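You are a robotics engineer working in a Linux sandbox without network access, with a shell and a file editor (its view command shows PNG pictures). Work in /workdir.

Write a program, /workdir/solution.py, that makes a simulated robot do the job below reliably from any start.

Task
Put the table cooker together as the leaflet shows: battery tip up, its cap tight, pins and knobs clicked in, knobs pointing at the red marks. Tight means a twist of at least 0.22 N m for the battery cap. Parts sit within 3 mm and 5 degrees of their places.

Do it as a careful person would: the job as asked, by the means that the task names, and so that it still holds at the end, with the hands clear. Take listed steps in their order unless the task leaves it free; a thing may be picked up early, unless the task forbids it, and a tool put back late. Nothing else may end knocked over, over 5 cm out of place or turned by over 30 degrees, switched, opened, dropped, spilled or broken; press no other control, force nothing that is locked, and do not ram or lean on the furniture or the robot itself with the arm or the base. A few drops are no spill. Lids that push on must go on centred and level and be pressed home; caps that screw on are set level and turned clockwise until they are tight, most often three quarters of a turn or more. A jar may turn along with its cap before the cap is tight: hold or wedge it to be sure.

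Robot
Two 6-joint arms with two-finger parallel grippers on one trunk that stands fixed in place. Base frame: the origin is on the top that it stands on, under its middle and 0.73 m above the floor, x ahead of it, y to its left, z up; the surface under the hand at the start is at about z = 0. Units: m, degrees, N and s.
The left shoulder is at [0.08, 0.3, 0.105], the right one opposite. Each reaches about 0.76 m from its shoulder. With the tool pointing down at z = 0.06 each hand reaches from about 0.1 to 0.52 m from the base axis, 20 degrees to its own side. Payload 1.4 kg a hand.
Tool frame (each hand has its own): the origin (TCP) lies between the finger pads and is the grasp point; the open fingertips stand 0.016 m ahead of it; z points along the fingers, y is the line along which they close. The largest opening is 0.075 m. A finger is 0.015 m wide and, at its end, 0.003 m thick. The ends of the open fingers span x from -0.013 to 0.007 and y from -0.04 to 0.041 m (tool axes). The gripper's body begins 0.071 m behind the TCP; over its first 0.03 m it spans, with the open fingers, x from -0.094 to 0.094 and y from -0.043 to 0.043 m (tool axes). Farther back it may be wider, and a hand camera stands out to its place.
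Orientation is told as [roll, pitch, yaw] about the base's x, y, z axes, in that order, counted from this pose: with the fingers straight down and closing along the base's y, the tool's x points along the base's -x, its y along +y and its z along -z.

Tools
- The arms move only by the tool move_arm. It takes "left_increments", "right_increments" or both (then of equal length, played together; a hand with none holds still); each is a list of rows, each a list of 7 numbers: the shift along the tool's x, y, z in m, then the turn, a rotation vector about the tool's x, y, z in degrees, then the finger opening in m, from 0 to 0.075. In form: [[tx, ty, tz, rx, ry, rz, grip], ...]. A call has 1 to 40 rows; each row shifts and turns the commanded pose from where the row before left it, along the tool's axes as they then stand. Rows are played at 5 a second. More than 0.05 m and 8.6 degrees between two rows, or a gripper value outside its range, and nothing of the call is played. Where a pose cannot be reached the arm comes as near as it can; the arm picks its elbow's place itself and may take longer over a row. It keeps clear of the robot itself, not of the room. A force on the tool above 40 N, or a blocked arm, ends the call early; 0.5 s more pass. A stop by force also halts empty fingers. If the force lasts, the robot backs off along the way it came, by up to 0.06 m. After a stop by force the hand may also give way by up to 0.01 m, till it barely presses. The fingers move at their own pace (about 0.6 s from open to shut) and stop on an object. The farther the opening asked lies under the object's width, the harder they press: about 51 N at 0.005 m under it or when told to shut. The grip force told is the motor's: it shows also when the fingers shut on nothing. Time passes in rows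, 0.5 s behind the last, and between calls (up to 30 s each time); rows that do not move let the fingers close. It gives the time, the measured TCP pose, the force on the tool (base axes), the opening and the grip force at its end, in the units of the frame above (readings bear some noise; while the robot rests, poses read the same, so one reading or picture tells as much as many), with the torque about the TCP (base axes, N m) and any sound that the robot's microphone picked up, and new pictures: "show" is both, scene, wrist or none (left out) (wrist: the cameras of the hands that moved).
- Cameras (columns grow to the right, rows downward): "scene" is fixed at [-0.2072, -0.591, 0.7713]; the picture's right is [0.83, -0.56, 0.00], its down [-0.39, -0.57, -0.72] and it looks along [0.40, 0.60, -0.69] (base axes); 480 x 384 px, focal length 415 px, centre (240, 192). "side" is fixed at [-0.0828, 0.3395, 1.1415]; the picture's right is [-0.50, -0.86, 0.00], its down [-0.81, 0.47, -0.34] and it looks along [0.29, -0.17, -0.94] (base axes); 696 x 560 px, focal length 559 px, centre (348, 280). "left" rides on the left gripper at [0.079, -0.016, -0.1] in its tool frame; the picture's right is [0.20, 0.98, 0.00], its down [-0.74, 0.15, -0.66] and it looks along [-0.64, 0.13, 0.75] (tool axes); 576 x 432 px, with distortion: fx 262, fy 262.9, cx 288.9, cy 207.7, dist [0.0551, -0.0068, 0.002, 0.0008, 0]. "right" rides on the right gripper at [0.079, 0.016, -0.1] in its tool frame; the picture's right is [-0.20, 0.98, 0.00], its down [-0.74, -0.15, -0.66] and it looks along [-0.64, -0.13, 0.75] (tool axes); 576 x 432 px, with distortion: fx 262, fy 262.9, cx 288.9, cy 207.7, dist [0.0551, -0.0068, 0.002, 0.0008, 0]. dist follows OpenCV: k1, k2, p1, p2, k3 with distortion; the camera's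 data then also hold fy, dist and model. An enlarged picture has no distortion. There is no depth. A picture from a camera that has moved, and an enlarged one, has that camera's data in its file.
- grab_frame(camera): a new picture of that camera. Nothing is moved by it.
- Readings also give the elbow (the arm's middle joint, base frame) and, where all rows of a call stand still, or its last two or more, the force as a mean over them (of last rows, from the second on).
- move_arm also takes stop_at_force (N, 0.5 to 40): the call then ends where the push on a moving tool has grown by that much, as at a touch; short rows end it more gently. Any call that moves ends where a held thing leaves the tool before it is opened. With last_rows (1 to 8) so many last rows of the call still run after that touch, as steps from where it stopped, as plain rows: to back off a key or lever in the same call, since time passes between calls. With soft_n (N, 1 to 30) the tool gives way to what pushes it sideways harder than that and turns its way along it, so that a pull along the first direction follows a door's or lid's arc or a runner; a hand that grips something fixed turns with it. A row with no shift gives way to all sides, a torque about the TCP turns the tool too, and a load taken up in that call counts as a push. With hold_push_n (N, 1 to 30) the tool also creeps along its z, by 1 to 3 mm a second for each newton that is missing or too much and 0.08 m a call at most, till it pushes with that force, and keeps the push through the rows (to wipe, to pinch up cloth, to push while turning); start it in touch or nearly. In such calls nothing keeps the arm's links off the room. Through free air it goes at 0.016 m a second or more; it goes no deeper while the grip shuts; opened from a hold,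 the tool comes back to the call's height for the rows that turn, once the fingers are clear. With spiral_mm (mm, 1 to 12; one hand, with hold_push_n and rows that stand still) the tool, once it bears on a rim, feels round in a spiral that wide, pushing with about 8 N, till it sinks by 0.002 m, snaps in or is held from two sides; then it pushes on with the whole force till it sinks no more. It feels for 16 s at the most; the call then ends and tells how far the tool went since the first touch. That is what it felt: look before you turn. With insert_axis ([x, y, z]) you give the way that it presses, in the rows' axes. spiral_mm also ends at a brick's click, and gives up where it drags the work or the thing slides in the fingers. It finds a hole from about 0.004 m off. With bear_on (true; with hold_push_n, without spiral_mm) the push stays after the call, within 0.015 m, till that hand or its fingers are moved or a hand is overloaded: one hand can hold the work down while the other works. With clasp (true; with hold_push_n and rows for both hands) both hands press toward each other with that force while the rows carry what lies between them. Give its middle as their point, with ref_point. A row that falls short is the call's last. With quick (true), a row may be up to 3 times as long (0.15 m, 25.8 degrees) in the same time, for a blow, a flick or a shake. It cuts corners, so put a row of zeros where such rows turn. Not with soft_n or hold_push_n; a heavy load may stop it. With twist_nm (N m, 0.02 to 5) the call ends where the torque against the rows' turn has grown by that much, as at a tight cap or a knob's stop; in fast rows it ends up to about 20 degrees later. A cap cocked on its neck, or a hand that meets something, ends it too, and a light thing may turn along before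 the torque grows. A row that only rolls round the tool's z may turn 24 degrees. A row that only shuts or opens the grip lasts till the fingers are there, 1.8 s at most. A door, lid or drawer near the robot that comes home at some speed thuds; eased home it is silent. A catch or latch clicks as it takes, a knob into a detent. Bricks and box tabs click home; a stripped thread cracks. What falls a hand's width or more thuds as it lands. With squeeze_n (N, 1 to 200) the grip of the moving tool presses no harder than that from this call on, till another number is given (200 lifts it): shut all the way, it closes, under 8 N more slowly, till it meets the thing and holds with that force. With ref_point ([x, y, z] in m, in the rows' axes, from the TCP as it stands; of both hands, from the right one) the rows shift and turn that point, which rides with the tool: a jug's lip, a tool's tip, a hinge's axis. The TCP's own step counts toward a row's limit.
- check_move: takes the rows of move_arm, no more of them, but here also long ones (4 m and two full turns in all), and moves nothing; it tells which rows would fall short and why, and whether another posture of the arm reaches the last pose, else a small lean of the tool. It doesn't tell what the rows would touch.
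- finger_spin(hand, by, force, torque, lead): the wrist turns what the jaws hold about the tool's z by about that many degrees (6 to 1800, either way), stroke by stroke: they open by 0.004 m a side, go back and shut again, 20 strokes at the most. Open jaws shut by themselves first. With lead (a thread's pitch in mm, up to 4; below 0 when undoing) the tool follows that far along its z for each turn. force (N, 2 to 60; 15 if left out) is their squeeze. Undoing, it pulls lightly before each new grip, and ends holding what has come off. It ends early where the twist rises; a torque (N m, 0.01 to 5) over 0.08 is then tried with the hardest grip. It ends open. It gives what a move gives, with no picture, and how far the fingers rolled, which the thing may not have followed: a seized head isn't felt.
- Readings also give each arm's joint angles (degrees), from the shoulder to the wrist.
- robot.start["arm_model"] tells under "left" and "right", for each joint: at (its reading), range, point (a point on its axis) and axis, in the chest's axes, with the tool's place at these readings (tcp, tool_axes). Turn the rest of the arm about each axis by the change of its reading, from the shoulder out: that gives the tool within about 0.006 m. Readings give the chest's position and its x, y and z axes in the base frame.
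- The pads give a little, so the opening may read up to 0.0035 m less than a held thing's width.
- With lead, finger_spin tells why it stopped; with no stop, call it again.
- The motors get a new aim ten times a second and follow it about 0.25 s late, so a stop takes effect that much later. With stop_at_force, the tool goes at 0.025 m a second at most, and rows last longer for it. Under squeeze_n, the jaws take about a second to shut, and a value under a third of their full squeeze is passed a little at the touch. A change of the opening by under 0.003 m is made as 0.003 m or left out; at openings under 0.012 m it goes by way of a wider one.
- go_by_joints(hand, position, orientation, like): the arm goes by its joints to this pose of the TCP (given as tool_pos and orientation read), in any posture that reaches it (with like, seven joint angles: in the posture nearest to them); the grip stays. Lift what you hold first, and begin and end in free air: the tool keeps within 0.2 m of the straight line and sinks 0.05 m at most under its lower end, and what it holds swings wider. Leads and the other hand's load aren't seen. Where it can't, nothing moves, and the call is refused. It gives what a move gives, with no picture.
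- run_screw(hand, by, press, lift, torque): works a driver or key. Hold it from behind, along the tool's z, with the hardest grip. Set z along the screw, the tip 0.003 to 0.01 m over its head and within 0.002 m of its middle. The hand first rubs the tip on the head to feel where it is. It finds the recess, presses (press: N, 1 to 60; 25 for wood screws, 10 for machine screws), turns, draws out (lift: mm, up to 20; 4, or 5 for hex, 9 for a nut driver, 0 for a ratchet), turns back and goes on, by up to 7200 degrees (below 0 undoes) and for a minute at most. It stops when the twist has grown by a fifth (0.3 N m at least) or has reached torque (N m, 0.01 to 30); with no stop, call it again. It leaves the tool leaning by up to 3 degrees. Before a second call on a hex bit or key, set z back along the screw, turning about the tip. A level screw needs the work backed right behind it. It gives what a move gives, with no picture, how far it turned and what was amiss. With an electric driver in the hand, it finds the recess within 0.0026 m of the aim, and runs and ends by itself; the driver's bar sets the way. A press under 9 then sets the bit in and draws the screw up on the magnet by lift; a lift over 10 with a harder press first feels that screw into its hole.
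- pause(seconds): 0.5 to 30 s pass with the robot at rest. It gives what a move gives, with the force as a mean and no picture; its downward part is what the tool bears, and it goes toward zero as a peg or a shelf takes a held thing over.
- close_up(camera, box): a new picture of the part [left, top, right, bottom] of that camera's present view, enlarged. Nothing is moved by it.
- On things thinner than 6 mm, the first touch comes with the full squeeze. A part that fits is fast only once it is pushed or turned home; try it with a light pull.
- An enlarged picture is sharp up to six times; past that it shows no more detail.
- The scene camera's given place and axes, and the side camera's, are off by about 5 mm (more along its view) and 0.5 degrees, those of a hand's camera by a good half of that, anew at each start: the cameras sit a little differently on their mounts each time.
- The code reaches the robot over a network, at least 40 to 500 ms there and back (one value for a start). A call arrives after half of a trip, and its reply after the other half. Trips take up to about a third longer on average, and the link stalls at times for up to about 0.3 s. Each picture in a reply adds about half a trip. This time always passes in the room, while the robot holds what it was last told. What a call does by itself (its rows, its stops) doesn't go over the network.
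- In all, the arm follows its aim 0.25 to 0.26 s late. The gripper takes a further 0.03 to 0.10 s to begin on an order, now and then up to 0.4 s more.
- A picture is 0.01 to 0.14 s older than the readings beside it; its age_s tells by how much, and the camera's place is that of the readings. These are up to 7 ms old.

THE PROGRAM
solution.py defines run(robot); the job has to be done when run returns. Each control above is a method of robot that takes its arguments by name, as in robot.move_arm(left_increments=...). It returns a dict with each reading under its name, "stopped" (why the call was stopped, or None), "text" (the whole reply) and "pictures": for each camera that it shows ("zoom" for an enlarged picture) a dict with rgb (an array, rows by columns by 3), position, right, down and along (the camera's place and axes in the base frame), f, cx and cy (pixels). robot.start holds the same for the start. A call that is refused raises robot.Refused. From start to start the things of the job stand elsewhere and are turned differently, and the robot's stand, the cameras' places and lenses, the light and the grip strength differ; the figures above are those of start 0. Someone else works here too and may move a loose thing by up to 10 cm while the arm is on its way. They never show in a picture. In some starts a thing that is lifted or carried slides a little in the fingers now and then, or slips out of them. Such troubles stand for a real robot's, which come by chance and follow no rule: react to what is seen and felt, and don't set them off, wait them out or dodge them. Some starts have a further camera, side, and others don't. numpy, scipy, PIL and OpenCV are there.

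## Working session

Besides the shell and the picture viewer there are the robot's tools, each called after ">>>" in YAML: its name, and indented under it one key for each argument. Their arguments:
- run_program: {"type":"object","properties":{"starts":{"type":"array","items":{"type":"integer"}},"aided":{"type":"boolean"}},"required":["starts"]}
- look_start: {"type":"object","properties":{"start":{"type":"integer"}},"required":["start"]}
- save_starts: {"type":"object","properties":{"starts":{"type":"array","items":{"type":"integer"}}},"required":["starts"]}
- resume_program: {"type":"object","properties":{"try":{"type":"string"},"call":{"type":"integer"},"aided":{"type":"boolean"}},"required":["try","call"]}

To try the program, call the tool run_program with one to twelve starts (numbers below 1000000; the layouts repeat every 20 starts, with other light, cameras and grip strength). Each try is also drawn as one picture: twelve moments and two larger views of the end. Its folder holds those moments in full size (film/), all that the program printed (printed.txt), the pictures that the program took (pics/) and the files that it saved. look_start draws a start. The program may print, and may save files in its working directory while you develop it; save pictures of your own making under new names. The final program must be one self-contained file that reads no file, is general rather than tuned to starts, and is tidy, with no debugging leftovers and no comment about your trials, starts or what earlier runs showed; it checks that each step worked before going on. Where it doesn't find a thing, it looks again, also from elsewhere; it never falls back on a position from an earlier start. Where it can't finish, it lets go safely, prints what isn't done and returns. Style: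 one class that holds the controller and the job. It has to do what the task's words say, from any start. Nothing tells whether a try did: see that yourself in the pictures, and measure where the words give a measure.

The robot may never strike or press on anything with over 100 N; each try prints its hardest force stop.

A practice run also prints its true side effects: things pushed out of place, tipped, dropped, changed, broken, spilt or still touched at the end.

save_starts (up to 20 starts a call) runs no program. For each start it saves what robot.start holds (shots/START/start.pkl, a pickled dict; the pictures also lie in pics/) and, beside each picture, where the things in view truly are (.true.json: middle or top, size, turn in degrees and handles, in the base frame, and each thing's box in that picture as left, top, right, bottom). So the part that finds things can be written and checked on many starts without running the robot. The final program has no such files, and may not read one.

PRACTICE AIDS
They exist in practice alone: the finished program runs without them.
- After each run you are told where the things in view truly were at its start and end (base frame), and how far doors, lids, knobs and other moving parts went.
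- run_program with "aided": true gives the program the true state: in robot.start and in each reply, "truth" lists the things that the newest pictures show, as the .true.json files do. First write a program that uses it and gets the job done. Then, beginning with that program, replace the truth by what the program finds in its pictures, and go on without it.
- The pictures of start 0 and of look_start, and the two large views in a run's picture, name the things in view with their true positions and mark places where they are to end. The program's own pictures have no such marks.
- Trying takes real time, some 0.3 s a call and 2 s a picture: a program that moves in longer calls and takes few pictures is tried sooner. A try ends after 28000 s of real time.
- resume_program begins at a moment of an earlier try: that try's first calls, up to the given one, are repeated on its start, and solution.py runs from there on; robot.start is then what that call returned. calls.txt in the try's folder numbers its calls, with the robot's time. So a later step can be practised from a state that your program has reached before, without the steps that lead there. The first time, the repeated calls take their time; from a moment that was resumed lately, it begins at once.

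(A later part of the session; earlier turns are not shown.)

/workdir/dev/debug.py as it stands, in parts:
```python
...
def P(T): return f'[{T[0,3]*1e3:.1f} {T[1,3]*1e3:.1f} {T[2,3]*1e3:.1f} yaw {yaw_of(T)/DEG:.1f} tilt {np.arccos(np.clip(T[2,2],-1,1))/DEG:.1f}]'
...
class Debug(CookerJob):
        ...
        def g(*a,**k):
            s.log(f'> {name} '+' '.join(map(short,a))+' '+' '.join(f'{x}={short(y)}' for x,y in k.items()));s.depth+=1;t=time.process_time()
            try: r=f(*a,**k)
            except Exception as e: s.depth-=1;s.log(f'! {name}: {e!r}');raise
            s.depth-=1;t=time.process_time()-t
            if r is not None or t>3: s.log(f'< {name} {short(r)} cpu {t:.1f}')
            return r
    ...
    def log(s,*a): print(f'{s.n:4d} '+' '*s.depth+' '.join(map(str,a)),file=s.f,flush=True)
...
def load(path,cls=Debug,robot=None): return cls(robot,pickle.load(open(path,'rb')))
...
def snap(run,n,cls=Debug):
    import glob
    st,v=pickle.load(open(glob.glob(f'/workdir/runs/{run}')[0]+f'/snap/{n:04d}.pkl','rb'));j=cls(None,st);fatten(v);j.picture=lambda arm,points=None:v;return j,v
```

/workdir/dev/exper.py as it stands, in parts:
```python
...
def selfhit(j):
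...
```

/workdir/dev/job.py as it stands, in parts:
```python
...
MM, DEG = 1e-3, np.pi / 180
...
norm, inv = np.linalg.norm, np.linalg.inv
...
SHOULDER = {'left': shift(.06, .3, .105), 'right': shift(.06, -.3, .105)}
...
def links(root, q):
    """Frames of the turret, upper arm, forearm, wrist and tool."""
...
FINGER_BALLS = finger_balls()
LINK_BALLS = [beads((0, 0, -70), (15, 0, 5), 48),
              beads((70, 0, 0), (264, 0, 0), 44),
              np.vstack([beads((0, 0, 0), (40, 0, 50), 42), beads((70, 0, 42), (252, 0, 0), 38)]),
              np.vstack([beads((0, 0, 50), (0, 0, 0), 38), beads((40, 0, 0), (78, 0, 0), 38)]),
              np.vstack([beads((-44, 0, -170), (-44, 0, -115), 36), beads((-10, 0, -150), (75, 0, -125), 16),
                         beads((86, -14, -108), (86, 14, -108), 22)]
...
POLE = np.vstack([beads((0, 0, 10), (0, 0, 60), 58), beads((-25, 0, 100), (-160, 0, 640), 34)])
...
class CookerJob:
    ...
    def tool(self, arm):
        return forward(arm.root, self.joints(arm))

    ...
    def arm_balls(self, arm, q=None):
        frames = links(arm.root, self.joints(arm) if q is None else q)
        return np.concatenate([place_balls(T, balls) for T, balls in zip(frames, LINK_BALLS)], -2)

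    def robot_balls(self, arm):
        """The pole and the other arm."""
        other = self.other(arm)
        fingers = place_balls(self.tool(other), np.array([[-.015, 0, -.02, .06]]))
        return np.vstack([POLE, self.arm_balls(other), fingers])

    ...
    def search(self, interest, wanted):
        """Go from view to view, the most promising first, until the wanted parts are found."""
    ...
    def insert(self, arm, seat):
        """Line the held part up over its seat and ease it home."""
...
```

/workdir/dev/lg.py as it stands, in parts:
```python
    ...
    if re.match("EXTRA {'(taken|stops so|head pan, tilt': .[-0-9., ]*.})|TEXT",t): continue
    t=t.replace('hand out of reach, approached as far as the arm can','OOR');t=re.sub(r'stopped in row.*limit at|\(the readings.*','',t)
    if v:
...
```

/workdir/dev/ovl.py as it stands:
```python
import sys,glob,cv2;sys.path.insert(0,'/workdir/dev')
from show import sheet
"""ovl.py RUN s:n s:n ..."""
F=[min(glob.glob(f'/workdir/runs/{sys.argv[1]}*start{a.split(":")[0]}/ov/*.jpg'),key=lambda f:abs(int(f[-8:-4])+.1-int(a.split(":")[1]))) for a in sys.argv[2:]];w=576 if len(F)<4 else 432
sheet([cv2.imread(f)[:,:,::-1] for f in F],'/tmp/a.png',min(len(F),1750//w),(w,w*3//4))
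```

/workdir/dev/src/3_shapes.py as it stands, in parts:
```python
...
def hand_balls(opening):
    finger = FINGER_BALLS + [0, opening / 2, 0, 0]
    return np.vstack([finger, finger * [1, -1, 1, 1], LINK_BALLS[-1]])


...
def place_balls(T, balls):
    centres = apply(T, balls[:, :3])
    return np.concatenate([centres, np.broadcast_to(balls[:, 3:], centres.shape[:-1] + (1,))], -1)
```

```bash
cd /workdir/dev; cat > selfan.py <<'EOF'
import pickle,re,collections
from debug import *
O=pickle.load(open('../runs/017_start54/selfhit.pkl','rb'))
root=SHOULDER['left'];F=2*len(FINGER_BALLS)
def G(q):
    fr=links(root,q);g=[place_balls(T,b) for T,b in zip(fr,LINK_BALLS[:-1]+[hand_balls(.02)])]
    out={}
    for na,A in(('fing',g[4][:F]),('hand',g[4][F:]),('wrist',g[3])):
        for nb,B in(('base',g[0]),('up',g[1]),('fore',g[2][:-2]),('pole',POLE)):
            if na=='wrist' and nb=='fore': continue
            D=norm(A[:,None,:3]-B[None,:,:3],axis=2)-A[:,3:]-B[:,3];i,k=np.unravel_index(D.argmin(),D.shape);out[na+'-'+nb]=(D.min()*1e3,i,k)
    return out
bad=[];good=collections.defaultdict(list)
for Q,t in O:
    m=re.search(r'short: row (\d+)',t);n=int(m[1]) if m else 31
    if m:
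        why=re.search(r'\(row \d+: (.*?);',t)[1];g=G(Q[n]);k=min((k for k in g if k!='hand-fore'),key=lambda k:g[k][0]);bad.append((why[-10:],k,round(g[k][0]),g[k][1],g[k][2],(Q[n]/DEG).round().astype(int).tolist()))
    for q in Q[1:n]:
        for k,v in G(q).items(): good[k].append(v[0])
for b in sorted(bad,key=lambda b:(b[1],-b[2]))[::2]: print(*b)
print({k:np.sort(v)[[0,3,10]].round() for k,v in good.items()})
EOF
python selfan.py; grep -E "OOR|out of reach" ../runs/017_start51/log.txt | sed -E 's/.head pan.*//; s/hand out of reach, approached as far as the arm can//' | awk 'NR%9==1' | cut -c1-140; python lg.py 017_start51 | tr '|' '\n' | grep -v OOR | tr '\n' '|' | cut -c1-1500
```

```text
bot's body fing-base 0 85 2 [107, -24, 139, 88, -31, -73]
bot's body fing-base -1 93 2 [28, -57, 140, 76, -5, -38]
bot's body fing-pole -13 86 2 [-86, 7, 118, 69, 28, 46]
bot's body hand-base 47 11 1 [61, -12, 154, 6, -43, 17]
bot's body hand-base 25 28 2 [-72, -22, 139, 74, 10, -56]
bot's body hand-base 9 17 2 [99, -9, 150, 73, -43, 40]
bot's body hand-base 6 14 2 [68, -22, 153, 64, -47, 92]
bot's body hand-base 0 28 2 [81, -33, 142, 79, -31, -71]
bot's body hand-base -1 14 1 [14, -15, 160, 53, -47, 101]
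bot's body hand-base -3 11 2 [-65, -40, 141, 67, 23, 45]
bot's body hand-base -5 28 2 [-45, -9, 147, 81, 38, -21]
bot's body hand-base -6 11 2 [120, -32, 141, 54, 28, 37]
bot's body hand-base -7 12 2 [-47, -2, 136, 58, 32, 15]
bot's body hand-base -9 28 2 [104, -49, 156, 67, 46, -27]
bot's body hand-base -11 11 2 [-38, -53, 141, 51, 18, 28]
bot's body hand-base -16 12 2 [105, -42, 139, 53, -22, -9]
bot's body hand-base -18 13 2 [1, -31, 145, 76, -31, -46]
bot's body hand-base -25 13 1 [-109, -9, 145, 73, -53, -71]
bot's body hand-base -30 13 2 [17, -21, 143, 54, 38, 4]
bot's body hand-up 8 13 0 [-58, -18, 137, 76, -8, -39]
bot's body hand-up 5 11 0 [-56, -13, 134, 76, 28, 46]
bot's body hand-up -2 13 0 [-25, -6, 150, 63, 40, -20]
bot's body hand-up -7 13 0 [-67, -38, 140, 80, -19, -42]
bot's body hand-up -9 11 0 [22, -42, 133, 81, 34, 45]
bot's body hand-up -11 11 0 [-18, -41, 135, 64, -6, 11]
bot's body hand-up -15 11 0 [-82, -14, 134, 66, 21, 13]
bot's body hand-up -18 11 1 [-74, -4, 130, 84, 4, 14]
bot's body hand-up -20 13 1 [-20, 2, 136, 78, 11, -14]
bot's body hand-up -21 11 0 [12, -46, 133, 74, 23, 21]
bot's body hand-up -22 11 0 [-28, -46, 133, 75, -22, -1]
bot's body hand-up -23 12 1 [60, -40, 131, 81, -14, -5]
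bot's body hand-up -36 13 1 [-44, -10, 138, 79, -7, -16]
bot's body wrist-base -14 2 2 [70, -31, 171, 39, 55, -108]
bot's body wrist-pole -23 5 2 [-92, 7, 138, 71, 18, -65]
bot's body wrist-pole -31 5 6 [-104, -6, 130, 63, -33, 68]
{'fing-base': array([-1.,  4.,  7.]), 'fing-up': array([26., 32., 37.]), 'fing-fore': array([108., 112., 117.]), 'fing-pole': array([-22., -13.,  -5.]), 'hand-base': array([-28., -23., -17.]), 'hand-up': array([-32., -23., -17.]), 'hand-fore': array([16., 16., 17.]), 'hand-pole': array([-15.,  -8.,   7.]), 'wrist-base': array([-6.,  1., 13.]), 'wrist-up': array([23., 28., 35.]), 'wrist-pole': array([-27., -15.,  -9.])}
 115     EXTRA {'left ': "row 2 (row 2: the arm would meet the robot's body; short by 0.003 m and 1.0 degrees)", 
 143     EXTRA {'right ': 'row 1 (row 1: the arm would meet the other arm; short by 0.022 m and 3.0 degrees)', 
 152      EXTRA {'right ': 'row 17 (row 17: joint 6 at its end (1 is at the shoulder); short by 0.009 m and 2.0 degrees)', 
 164       EXTRA {'right ': 'row 3 (row 3: the arm would meet the other arm; short by 0.018 m and 2.0 degrees)', 
 228      EXTRA {'right ': 'row 1 (row 1: the arm would meet the other arm; short by 0.007 m and 1.0 degrees)', 
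 239       EXTRA {'right ': 'row 5 (row 5: the arm would meet the other arm; short by 0.046 m and 7.0 degrees)', 
46 > search arr(200, 304) list19  | 95 PLAN copper pin left final=False c5.3 t120 | 119 PLAN copper pin right final=True c2.7 t-50 | 164 < feel_round 0.1335 | 164 ! feed: ('the right arm does not reach that far') | 177 PLAN copper pin right final=True c2.6 t-50 | 185 < pick False | 185 PLAN copper pin right final=True c2.6 t-50 | 193 < pick False | 193 PLAN copper pin right final=True c2.6 t-50 | 241 < feel_round 0.1643 | 241 ! feed: ('the right arm does not reach that far') | 253 PLAN white pin left final=False c2.5 t105 | 274 PLAN white pin right final=True c2.0 t-50 | 283 < pick False | 283 PLAN white pin right final=True c2.0 t-50 | 291 < pick False | 291 PLAN white pin right final=True c2.0 t-50 | 331 < check_seat fit(0.43 ) | 331 > search arr(200, 304) (white pin)  | 342 STOPPED  40 N  | 342 ! search: ('the right arm was stopped:  40 N  | |
```

```bash
cd /workdir/dev; python - <<'EOF'
import re,glob,sys,numpy as np
np.set_printoptions(precision=2,suppress=True,linewidth=200)
for f in ['../runs/016_start47/log.txt','../runs/017_start53/log.txt','../runs/017_start48/log.txt']:
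    R=[]
    for l in open(f):
        if ' EASE ' in l:
            v=[np.array(x.split(),float) for x in re.findall(r'\[(.*?)\]',l)]
            R.append((int(l.split()[0]),l.split()[2],*v))
    print(f);grp=[];G=[]
    for r in R:
        if grp and abs(r[2]-grp[-1][2]).max()>12: G.append(grp);grp=[]
        grp.append(r)
    for g in G[::max(len(G)//9,1)]:
        need=np.array([r[4]-r[3] for r in g]);print(g[0][0],g[0][1][0],len(g),g[0][2].round().astype(int),'need',np.median(need,0),'sd',need.std(0))
EOF
python - <<'EOF'
import sys,os;sys.path.insert(0,'/workdir/dev');os.chdir('/tmp')
from debug import *
import glob
for n in (132,137,138,144,222,229):
    fs=glob.glob('/workdir/runs/017_start51/snap/*.pkl');n=min((int(f[-8:-4]) for f in fs),key=lambda k:abs(k-n));j,v=snap('017_start51',n)
    a=j.right;A=np.vstack([j.arm_balls(a),place_balls(j.tool(a),hand_balls(.01))]);B=j.robot_balls(a)[len(POLE):];D=norm(A[:,None,:3]-B[:,:3],axis=2)-A[:,3:]-B[:,3];i,k=np.unravel_index(D.argmin(),D.shape)
    print(n,(a.reading/DEG).round(),P(j.tool(a)),round(D.min()*1e3),i,k,A[i]*1e3,B[k]*1e3)
print([len(b) for b in LINK_BALLS],P(j.tool(j.left)))
EOF
```

```text
../runs/016_start47/log.txt
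104 r 2 [ 36 -34 157  30  -2  87] need [ 0.01  0.33 -0.03 -0.46 -0.26 -0.2 ] sd [0.08 0.08 0.02 0.05 0.02 0.08]
162 l 4 [-59  46  69  56  45  77] need [ 0.02  0.28  0.18 -0.48  0.03  0.34] sd [0.04 0.09 0.07 0.1  0.12 0.12]
260 l 7 [-20   1 108  63  -3 -18] need [ 0.17 -0.4  -0.32 -0.44  0.01  0.38] sd [0.1  0.11 0.16 0.15 0.03 0.15]
318 l 5 [-41  -8 115  69 -17 101] need [ 0.85 -0.34 -0.01 -0.99 -0.9   0.98] sd [0.04 0.06 0.12 0.06 0.25 0.11]
381 l 8 [ -7   3 104  64   3  15] need [ 0.25 -0.34 -1.28  0.35  1.38  0.11] sd [0.12 0.13 0.25 0.12 0.06 0.09]
438 l 30 [-28  -4 105  76  -7 -72] need [ 0.72  3.23  2.17 -3.62 -2.83  0.18] sd [0.11 0.99 0.84 0.49 1.03 0.17]
609 l 8 [ 25  17  98  71   9 -63] need [ 0.11  0.19 -1.51  0.67  0.13  0.45] sd [0.12 0.26 0.34 0.14 0.16 0.18]
735 l 4 [ 16   3 117  57 -10 -72] need [ 1.23  0.32 -1.4  -0.05  0.15  1.32] sd [0.07 0.24 0.1  0.14 0.04 0.03]
792 l 4 [  8  27  86  69  10 100] need [ 0.71  0.43 -1.78  0.89  0.12  1.09] sd [0.12 0.33 0.36 0.22 0.05 0.05]
944 l 7 [ 11   3 113  67   8 103] need [ 1.61  0.52 -1.93  0.94  0.13  2.1 ] sd [0.12 0.14 0.37 0.17 0.11 0.16]
1127 l 13 [ 10   3 113  67   8 103] need [ 2.17  0.6  -2.52  1.68 -0.15  2.81] sd [0.1  0.31 0.32 0.34 0.07 0.11]
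../runs/017_start53/log.txt
87 l 5 [ 68  19 100  47   2   6] need [-0.27  0.22  0.06 -0.29 -0.22 -0.13] sd [0.15 0.11 0.17 0.18 0.18 0.17]
99 l 2 [-65  26  92  63  15  95] need [-0.1   0.12 -0.51  0.01  0.11  0.21] sd [0.06 0.31 0.02 0.09 0.06 0.07]
110 l 5 [ -79   30   89   70  -43 -102] need [-0.02  0.12 -0.33 -0.02 -0.3  -0.09] sd [0.14 0.21 0.25 0.26 0.19 0.18]
123 l 19 [  43  -19  143   45   44 -105] need [-0.55 -0.23  0.19 -0.44  0.08 -0.57] sd [0.17 0.26 0.21 0.19 0.25 0.21]
168 l 8 [-81  47  69  22 -15 -15] need [-0.12  0.28 -1.08  0.24 -0.14  0.03] sd [0.14 0.47 0.54 0.38 0.14 0.15]
192 l 13 [  43  -20  143   45   43 -106] need [-1.04 -0.42  0.55 -1.18 -0.16 -1.19] sd [0.19 0.19 0.19 0.21 0.34 0.26]
230 l 6 [ 71   5 121  26 -26 -56] need [-0.55 -0.05  0.59 -0.29 -0.38 -0.55] sd [0.21 0.28 0.21 0.15 0.22 0.19]
244 l 9 [ 54  17 118  72  50 -57] need [-0.61 -0.63  0.75 -0.69  0.22 -0.6 ] sd [0.13 0.23 0.16 0.15 0.32 0.16]
../runs/017_start48/log.txt
104 r 3 [ -6 -19 138  53  -6 -36] need [-0.21 -0.04  0.23 -0.34 -0.15 -0.21] sd [0.02 0.07 0.07 0.1  0.07 0.1 ]
115 r 5 [48 36 65 69 -1 -4] need [ 0.16 -0.88  0.33 -0.36 -0.09  0.02] sd [0.02 0.27 0.21 0.02 0.05 0.09]
133 r 4 [-16  15 106  50  -4 -26] need [-0.28 -0.17  0.36 -0.42 -0.08 -0.23] sd [0.08 0.12 0.09 0.12 0.08 0.07]
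145 r 18 [ 55  26  80  65  -5 -27] need [ 0.2  -0.68  0.02  0.01 -0.1   0.08] sd [0.06 0.23 0.26 0.2  0.07 0.14]
187 r 5 [ -2 -30 147  58  -9 -61] need [-0.15 -0.39 -0.05  0.37  0.07 -0.28] sd [0.09 0.12 0.09 0.17 0.11 0.17]
208 r 15 [ 55  26  80  65  -5 -26] need [ 0.06 -0.67 -0.17  0.15 -0.05  0.08] sd [0.06 0.28 0.26 0.15 0.06 0.15]
248 r 2 [74 35 79 63  9 74] need [ 0.28 -0.27 -0.13  0.16 -0.01  0.31] sd [0.02 0.3  0.02 0.05 0.01 0.06]
258 l 3 [-76 -13 134  58   1  94] need [-0.34  0.14  0.15 -0.26 -0.28  0.15] sd [0.09 0.04 0.06 0.08 0.01 0.03]
132 [  84.   46.   59.   58.   48. -107.] [276.0 189.3 123.5 yaw 2.7 tilt 131.5] 36 26 3 [131.29 250.06 219.06  38.  ] [ 37.52 294.97 164.17  44.  ]
137 [  85.   48.   61.   56.   51. -106.] [271.4 189.9 96.3 yaw 6.1 tilt 129.4] 13 26 3 [122.39 255.28 182.17  38.  ] [ 37.56 294.98 164.2   44.  ]
138 [  85.   48.   61.   56.   51. -106.] [271.4 189.9 96.3 yaw 6.1 tilt 129.4] 13 26 3 [122.4  255.32 182.15  38.  ] [ 37.56 294.98 164.2   44.  ]
138 [  85.   48.   61.   56.   51. -106.] [271.4 189.9 96.3 yaw 6.1 tilt 129.4] 13 26 3 [122.4  255.32 182.15  38.  ] [ 37.56 294.98 164.2   44.  ]
215 [  84.   46.   66.   51.   50. -109.] [277.1 187.7 99.3 yaw 5.8 tilt 129.5] 24 26 3 [129.55 247.63 189.8   38.  ] [ 37.62 294.91 164.22  44.  ]
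231 [  89.   41.   72.   32.   68. -116.] [253.0 207.1 174.4 yaw -11.1 tilt 109.6] 3 26 4 [ 85.22 246.66 229.3   38.  ] [ 21.97 290.14 192.11  44.  ]
[3, 7, 11, 6, 29] [232.3 352.6 273.2 yaw -164.6 tilt 143.6]
```

```bash
cd /workdir/dev; python lg.py 017_start48 117 160 -v | grep -v -E "match|< pick" | cut -c1-130; python lg.py 017_start45 108 140 -v | grep -v -E "< pick" | cut -c1-130;  python lg.py 017_start52 124 148 -v | grep -v -E "< pick" | cut -c1-130
```

```text
117 load change [-0.16 0.03 0.18 0.03 0.08 -0. ] vs plan (tool) [-0.55 -0.08 -0.07] opening 42.5
118 < sight_seat [339.3 21.9 55.8 yaw 52.4 tilt 0.1]
121 settle x3 [-0.25 0.24 0.24 0.03 -0.03 0.02]
122 lower 0.0 -> 2.6 [0.33 0.3 2.6 -0.04 -0.37 0.08] F [1.1, 0.0, 0.0]
123 lower -3.0 -> 1.8 [0.08 -0.46 1.84 -0.05 -0.56 0.18] F [-4.3, -3.5, -1.5]
124 < feel_round -3.039e-05
125 lower -3.0 -> 0.0 [-0.41 -0.04 0. -0.14 -0.17 -0.04] F [2.3, 0.5, -0.4]
127 grip 51.0 50.7 0.1
129 < sight_seat [339.6 21.7 55.7 yaw 52.4 tilt 0.0]
130 < check_seat fit(0.83 )
130 > fit_part collar[370.5 -393.6 0.0 yaw -0.0 tilt 0.0] 
130 PLAN collar right final=True c1.5 t10 [370.5 -393.6 0.0 yaw 10.0 tilt 0.0] -> [280.7 20.5 56.0 yaw 82.4 tilt 0.0]
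132 < sight_part [371.1 -396.0 1.0 yaw 0.0 tilt 0.5]
134 settle x2 [0.37 -0.92 -0.62 -0.1 0.02 0.2 ]
135 settle x1 [0.31 -0.68 1.35 -0.14 0.12 0.01]
136 < sight_part [370.6 -396.5 2.0 yaw -0.0 tilt 0.7]
137 settle x1 [-0.32 -0.35 -0.13 0.21 -0.13 -0.12]
138 grip 0.0 41.8 55.0
140 load change [0.06 -0.04 -0.24 -0. -0.08 -0. ] vs plan (tool) [-0.38 -0.11 0.12] opening 41.8
142 load change [-0.05 0.02 0.03 0.18 0.12 -0. ] vs plan (tool) [-0.33 -0.08 0.08] opening 41.4
143 < sight_seat [279.9 21.3 55.5 yaw 82.5 tilt 0.2]
144 lower 23.0 -> 19.2 [-2.61 -2.81 19.26 0.33 0.59 -0.28] F [-0.8, -0.7, -1.8]
146 settle x2 [0.63 1.27 2.83 -0.02 -0.3 0.03]
147 load change [-0.07 0.03 0.09 0.06 0.02 -0. ] vs plan (tool) [-0.27 -0.05 -0.02] opening 41.4
148 < sight_seat [280.3 21.1 55.8 yaw 82.4 tilt 0.2]
153 settle x5 [-0.12 -0.2 0.67 -0.03 -0.08 0.02]
154 lower 0.0 -> 3.9 [-0.26 0.48 3.89 -0.08 -0.41 0.27] F [-1.7, -3.3, -0.7]
155 lower -3.0 -> 3.9 [0.13 0.76 3.93 -0.28 -0.8 0.43] F [0.4, 0.7, 1.5]
158 < feel_round 0.003812
159 lower -3.0 -> 4.0 [1.54 -1.59 4. -0.59 -1.18 0.38] F [-0.1, -0.7, 0.7]
159 > touch_up right 0.001002 
160 settle x1 [0.21 -0.14 -1.71 0.08 0.5 -0.37]

109 settle x3 [0.57 1.05 3.33 0.25 -0.28 0.12]
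110 match battery v110 merit 0.73 score 0.79
110 load change [-0.1 -0.02 0.02 -0.01 0.08 -0. ] vs plan (tool) [2.28 0.21 -1.62] opening 31.9
111 < sight_seat [431.4 32.7 18.3 yaw 7.2 tilt 2.6]
116 settle x5 [-0.81 -0.33 -1.41 -0.03 0.19 0. ]
117 lower 46.0 -> 48.6 [0.09 2.03 48.52 0.05 0.03 0.18] F [1.4, 1.9, -0.5]
118 lower 40.6 -> 47.4 [1.48 2.34 47.38 0.61 -0.79 0.11] F [-2.8, -2.5, -3.8]
119 < feel_round 0.04455
120 lower 29.6 -> 30.0 [1.46 0.24 29.99 -0.04 0.02 0.03] F [0.0, 0.5, -2.4]
121 lower 15.0 -> 20.1 [1.88 -0.03 20.06 0.04 -0.19 -0. ] F [0.7, 1.0, -0.9]
122 settle x1 [-1.83 -0.25 -7.11 -0.54 0.59 -0.04]
123 match battery v123 merit 0.72 score 0.78
123 load change [-0.33 -0.13 0.02 -0.15 0.36 -0. ] vs plan (tool) [2.56 0.08 -1.81] opening 31.9
124 < sight_seat [431.5 30.9 15.7 yaw 7.2 tilt 0.3]
129 settle x5 [1.09 0.23 0.76 0.03 0.03 -0.02]
130 lower 46.0 -> 50.6 [-0.05 0.85 50.56 0.23 -0.31 0.28] F [-0.4, -0.1, -1.5]
132 < feel_round 0.04646
133 lower 31.5 -> 26.6 [-0.43 1.1 26.55 -0.38 0.47 0.09] F [1.8, 0.6, -2.2]
134 lower 11.6 -> 10.2 [0.57 0.14 10.19 -0.04 0.07 -0.19] F [-0.8, 0.5, -1.2]
135 lower -3.0 -> 1.7 [1.08 0.89 1.75 0.23 -0.62 0.2 ] F [1.3, 1.4, -0.7]
137 grip 40.0 39.9 0.1
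139 < sight_seat [434.9 32.8 19.3 yaw 8.5 tilt 3.3]
140 match battery v140 merit 0.58 score 0.59
140 < check_seat fit(0.59 )
140 PLAN battery left final=True c3.0 t20 [425.8 33.1 9.0 yaw -32.6 tilt 3.5] -> [429.9 33.9 14.5 yaw -32.5 tilt 0.0]

126 settle x3 [-1.09 -0.67 0.05 0.04 -0.27 -0.04]
127 grip 0.0 44.7 54.9
129 match cap v129 merit 0.60 score 0.66
129 match cap v129 merit 0.60 score 0.66
129 load change [-0.44 0.31 0.08 0.74 -0.09 0. ] vs plan (tool) [-0.75 0.29 -0.04] opening 44.7
131 match cap v131 merit 0.60 score 0.64
131 match cap v131 merit 0.60 score 0.64
131 load change [0.1 0.02 -0.04 -0.19 -0.88 0.01] vs plan (tool) [-0.85 0.31 0. ] opening 44.7
132 < sight_seat [341.3 19.0 55.9 yaw -70.3 tilt 1.0]
133 lower 27.0 -> 24.7 [1.66 -0.61 24.7 -0.5 -0.23 0.19] F [-2.9, -2.6, -3.0]
135 settle x2 [-0.01 -1.48 1.68 0.23 0.12 0.1 ]
136 match cap v136 merit 0.51 score 0.54
136 match cap v136 merit 0.57 score 0.60
136 load change [0.03 -0.01 -0.1 -1.45 1.1 0.04] vs plan (tool) [-0.88 0.3 0.1 ] opening 44.7
137 < sight_seat [342.1 18.1 56.0 yaw -70.4 tilt 0.4]
142 settle x5 [-1.49 1.45 -2.46 -0.17 0.55 -0.54]
143 lower 4.0 -> 11.2 [1.5 -1.19 11.23 0.54 -0.13 0.16] F [-1.2, -0.9, -0.2]
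146 < feel_round 0.01121
147 lower 3.2 -> 11.5 [1.63 1.23 11.48 0.93 0.08 -0.02] F [0.9, -0.2, 2.2]
147 > touch_up right -0.002471 
148 settle x1 [-2.84 2.42 -1.09 0.16 0.36 -0.03]
```

```bash
cd /workdir/dev; python ovl.py 017 48:149 48:150 48:162 48:130 45:111 45:112 45:140 45:176 52:125 52:138 52:139 54:426
```

```text
(no output)
```

View /tmp/a.png

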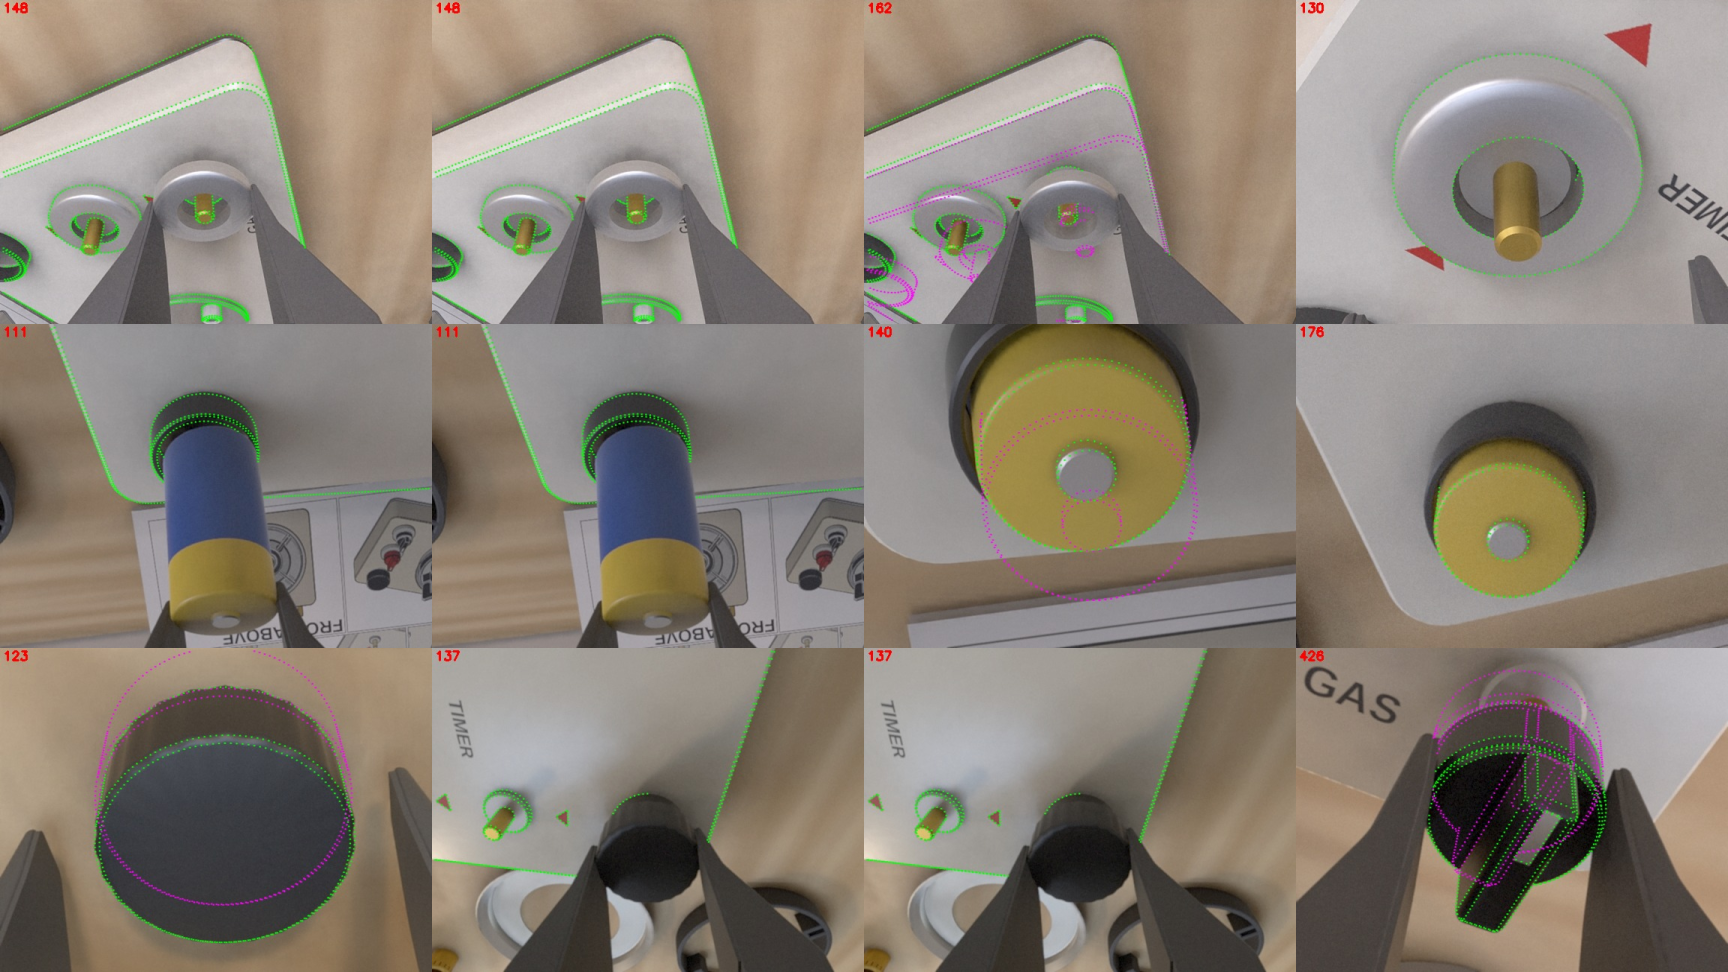

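```bash
cd /workdir; ls dev dev/src; wc -l dev/src/*
```

```text
dev:
V16.pkl
__pycache__
build.py
cal1.py
cal2.py
cal3.py
cal4.py
cal5.py
cfg.json
debug.py
dev_run.py
ease_an.py
ed.py
ex.py
exper.py
f1.py
f2.py
f3.py
f4.py
f5.py
f6.py
f7.py
geo.py
job.py
kin.py
lg.py
m_cooker.py
m_parts.py
ovl.py
ovs.py
pl.py
pl2.py
refine.py
selfan.py
shape.py
show.py
src
sv.py
truth.py

dev/src:
1_base.py
2_solids.py
3_shapes.py
4_vision.py
5_colour.py
6_class.py
7_survey.py
8_search.py
9a_plan.py
9b_handle.py
  159 dev/src/1_base.py
  208 dev/src/2_solids.py
  251 dev/src/3_shapes.py
  144 dev/src/4_vision.py
  129 dev/src/5_colour.py
  321 dev/src/6_class.py
  163 dev/src/7_survey.py
  172 dev/src/8_search.py
  110 dev/src/9a_plan.py
  280 dev/src/9b_handle.py
 1937 total
```

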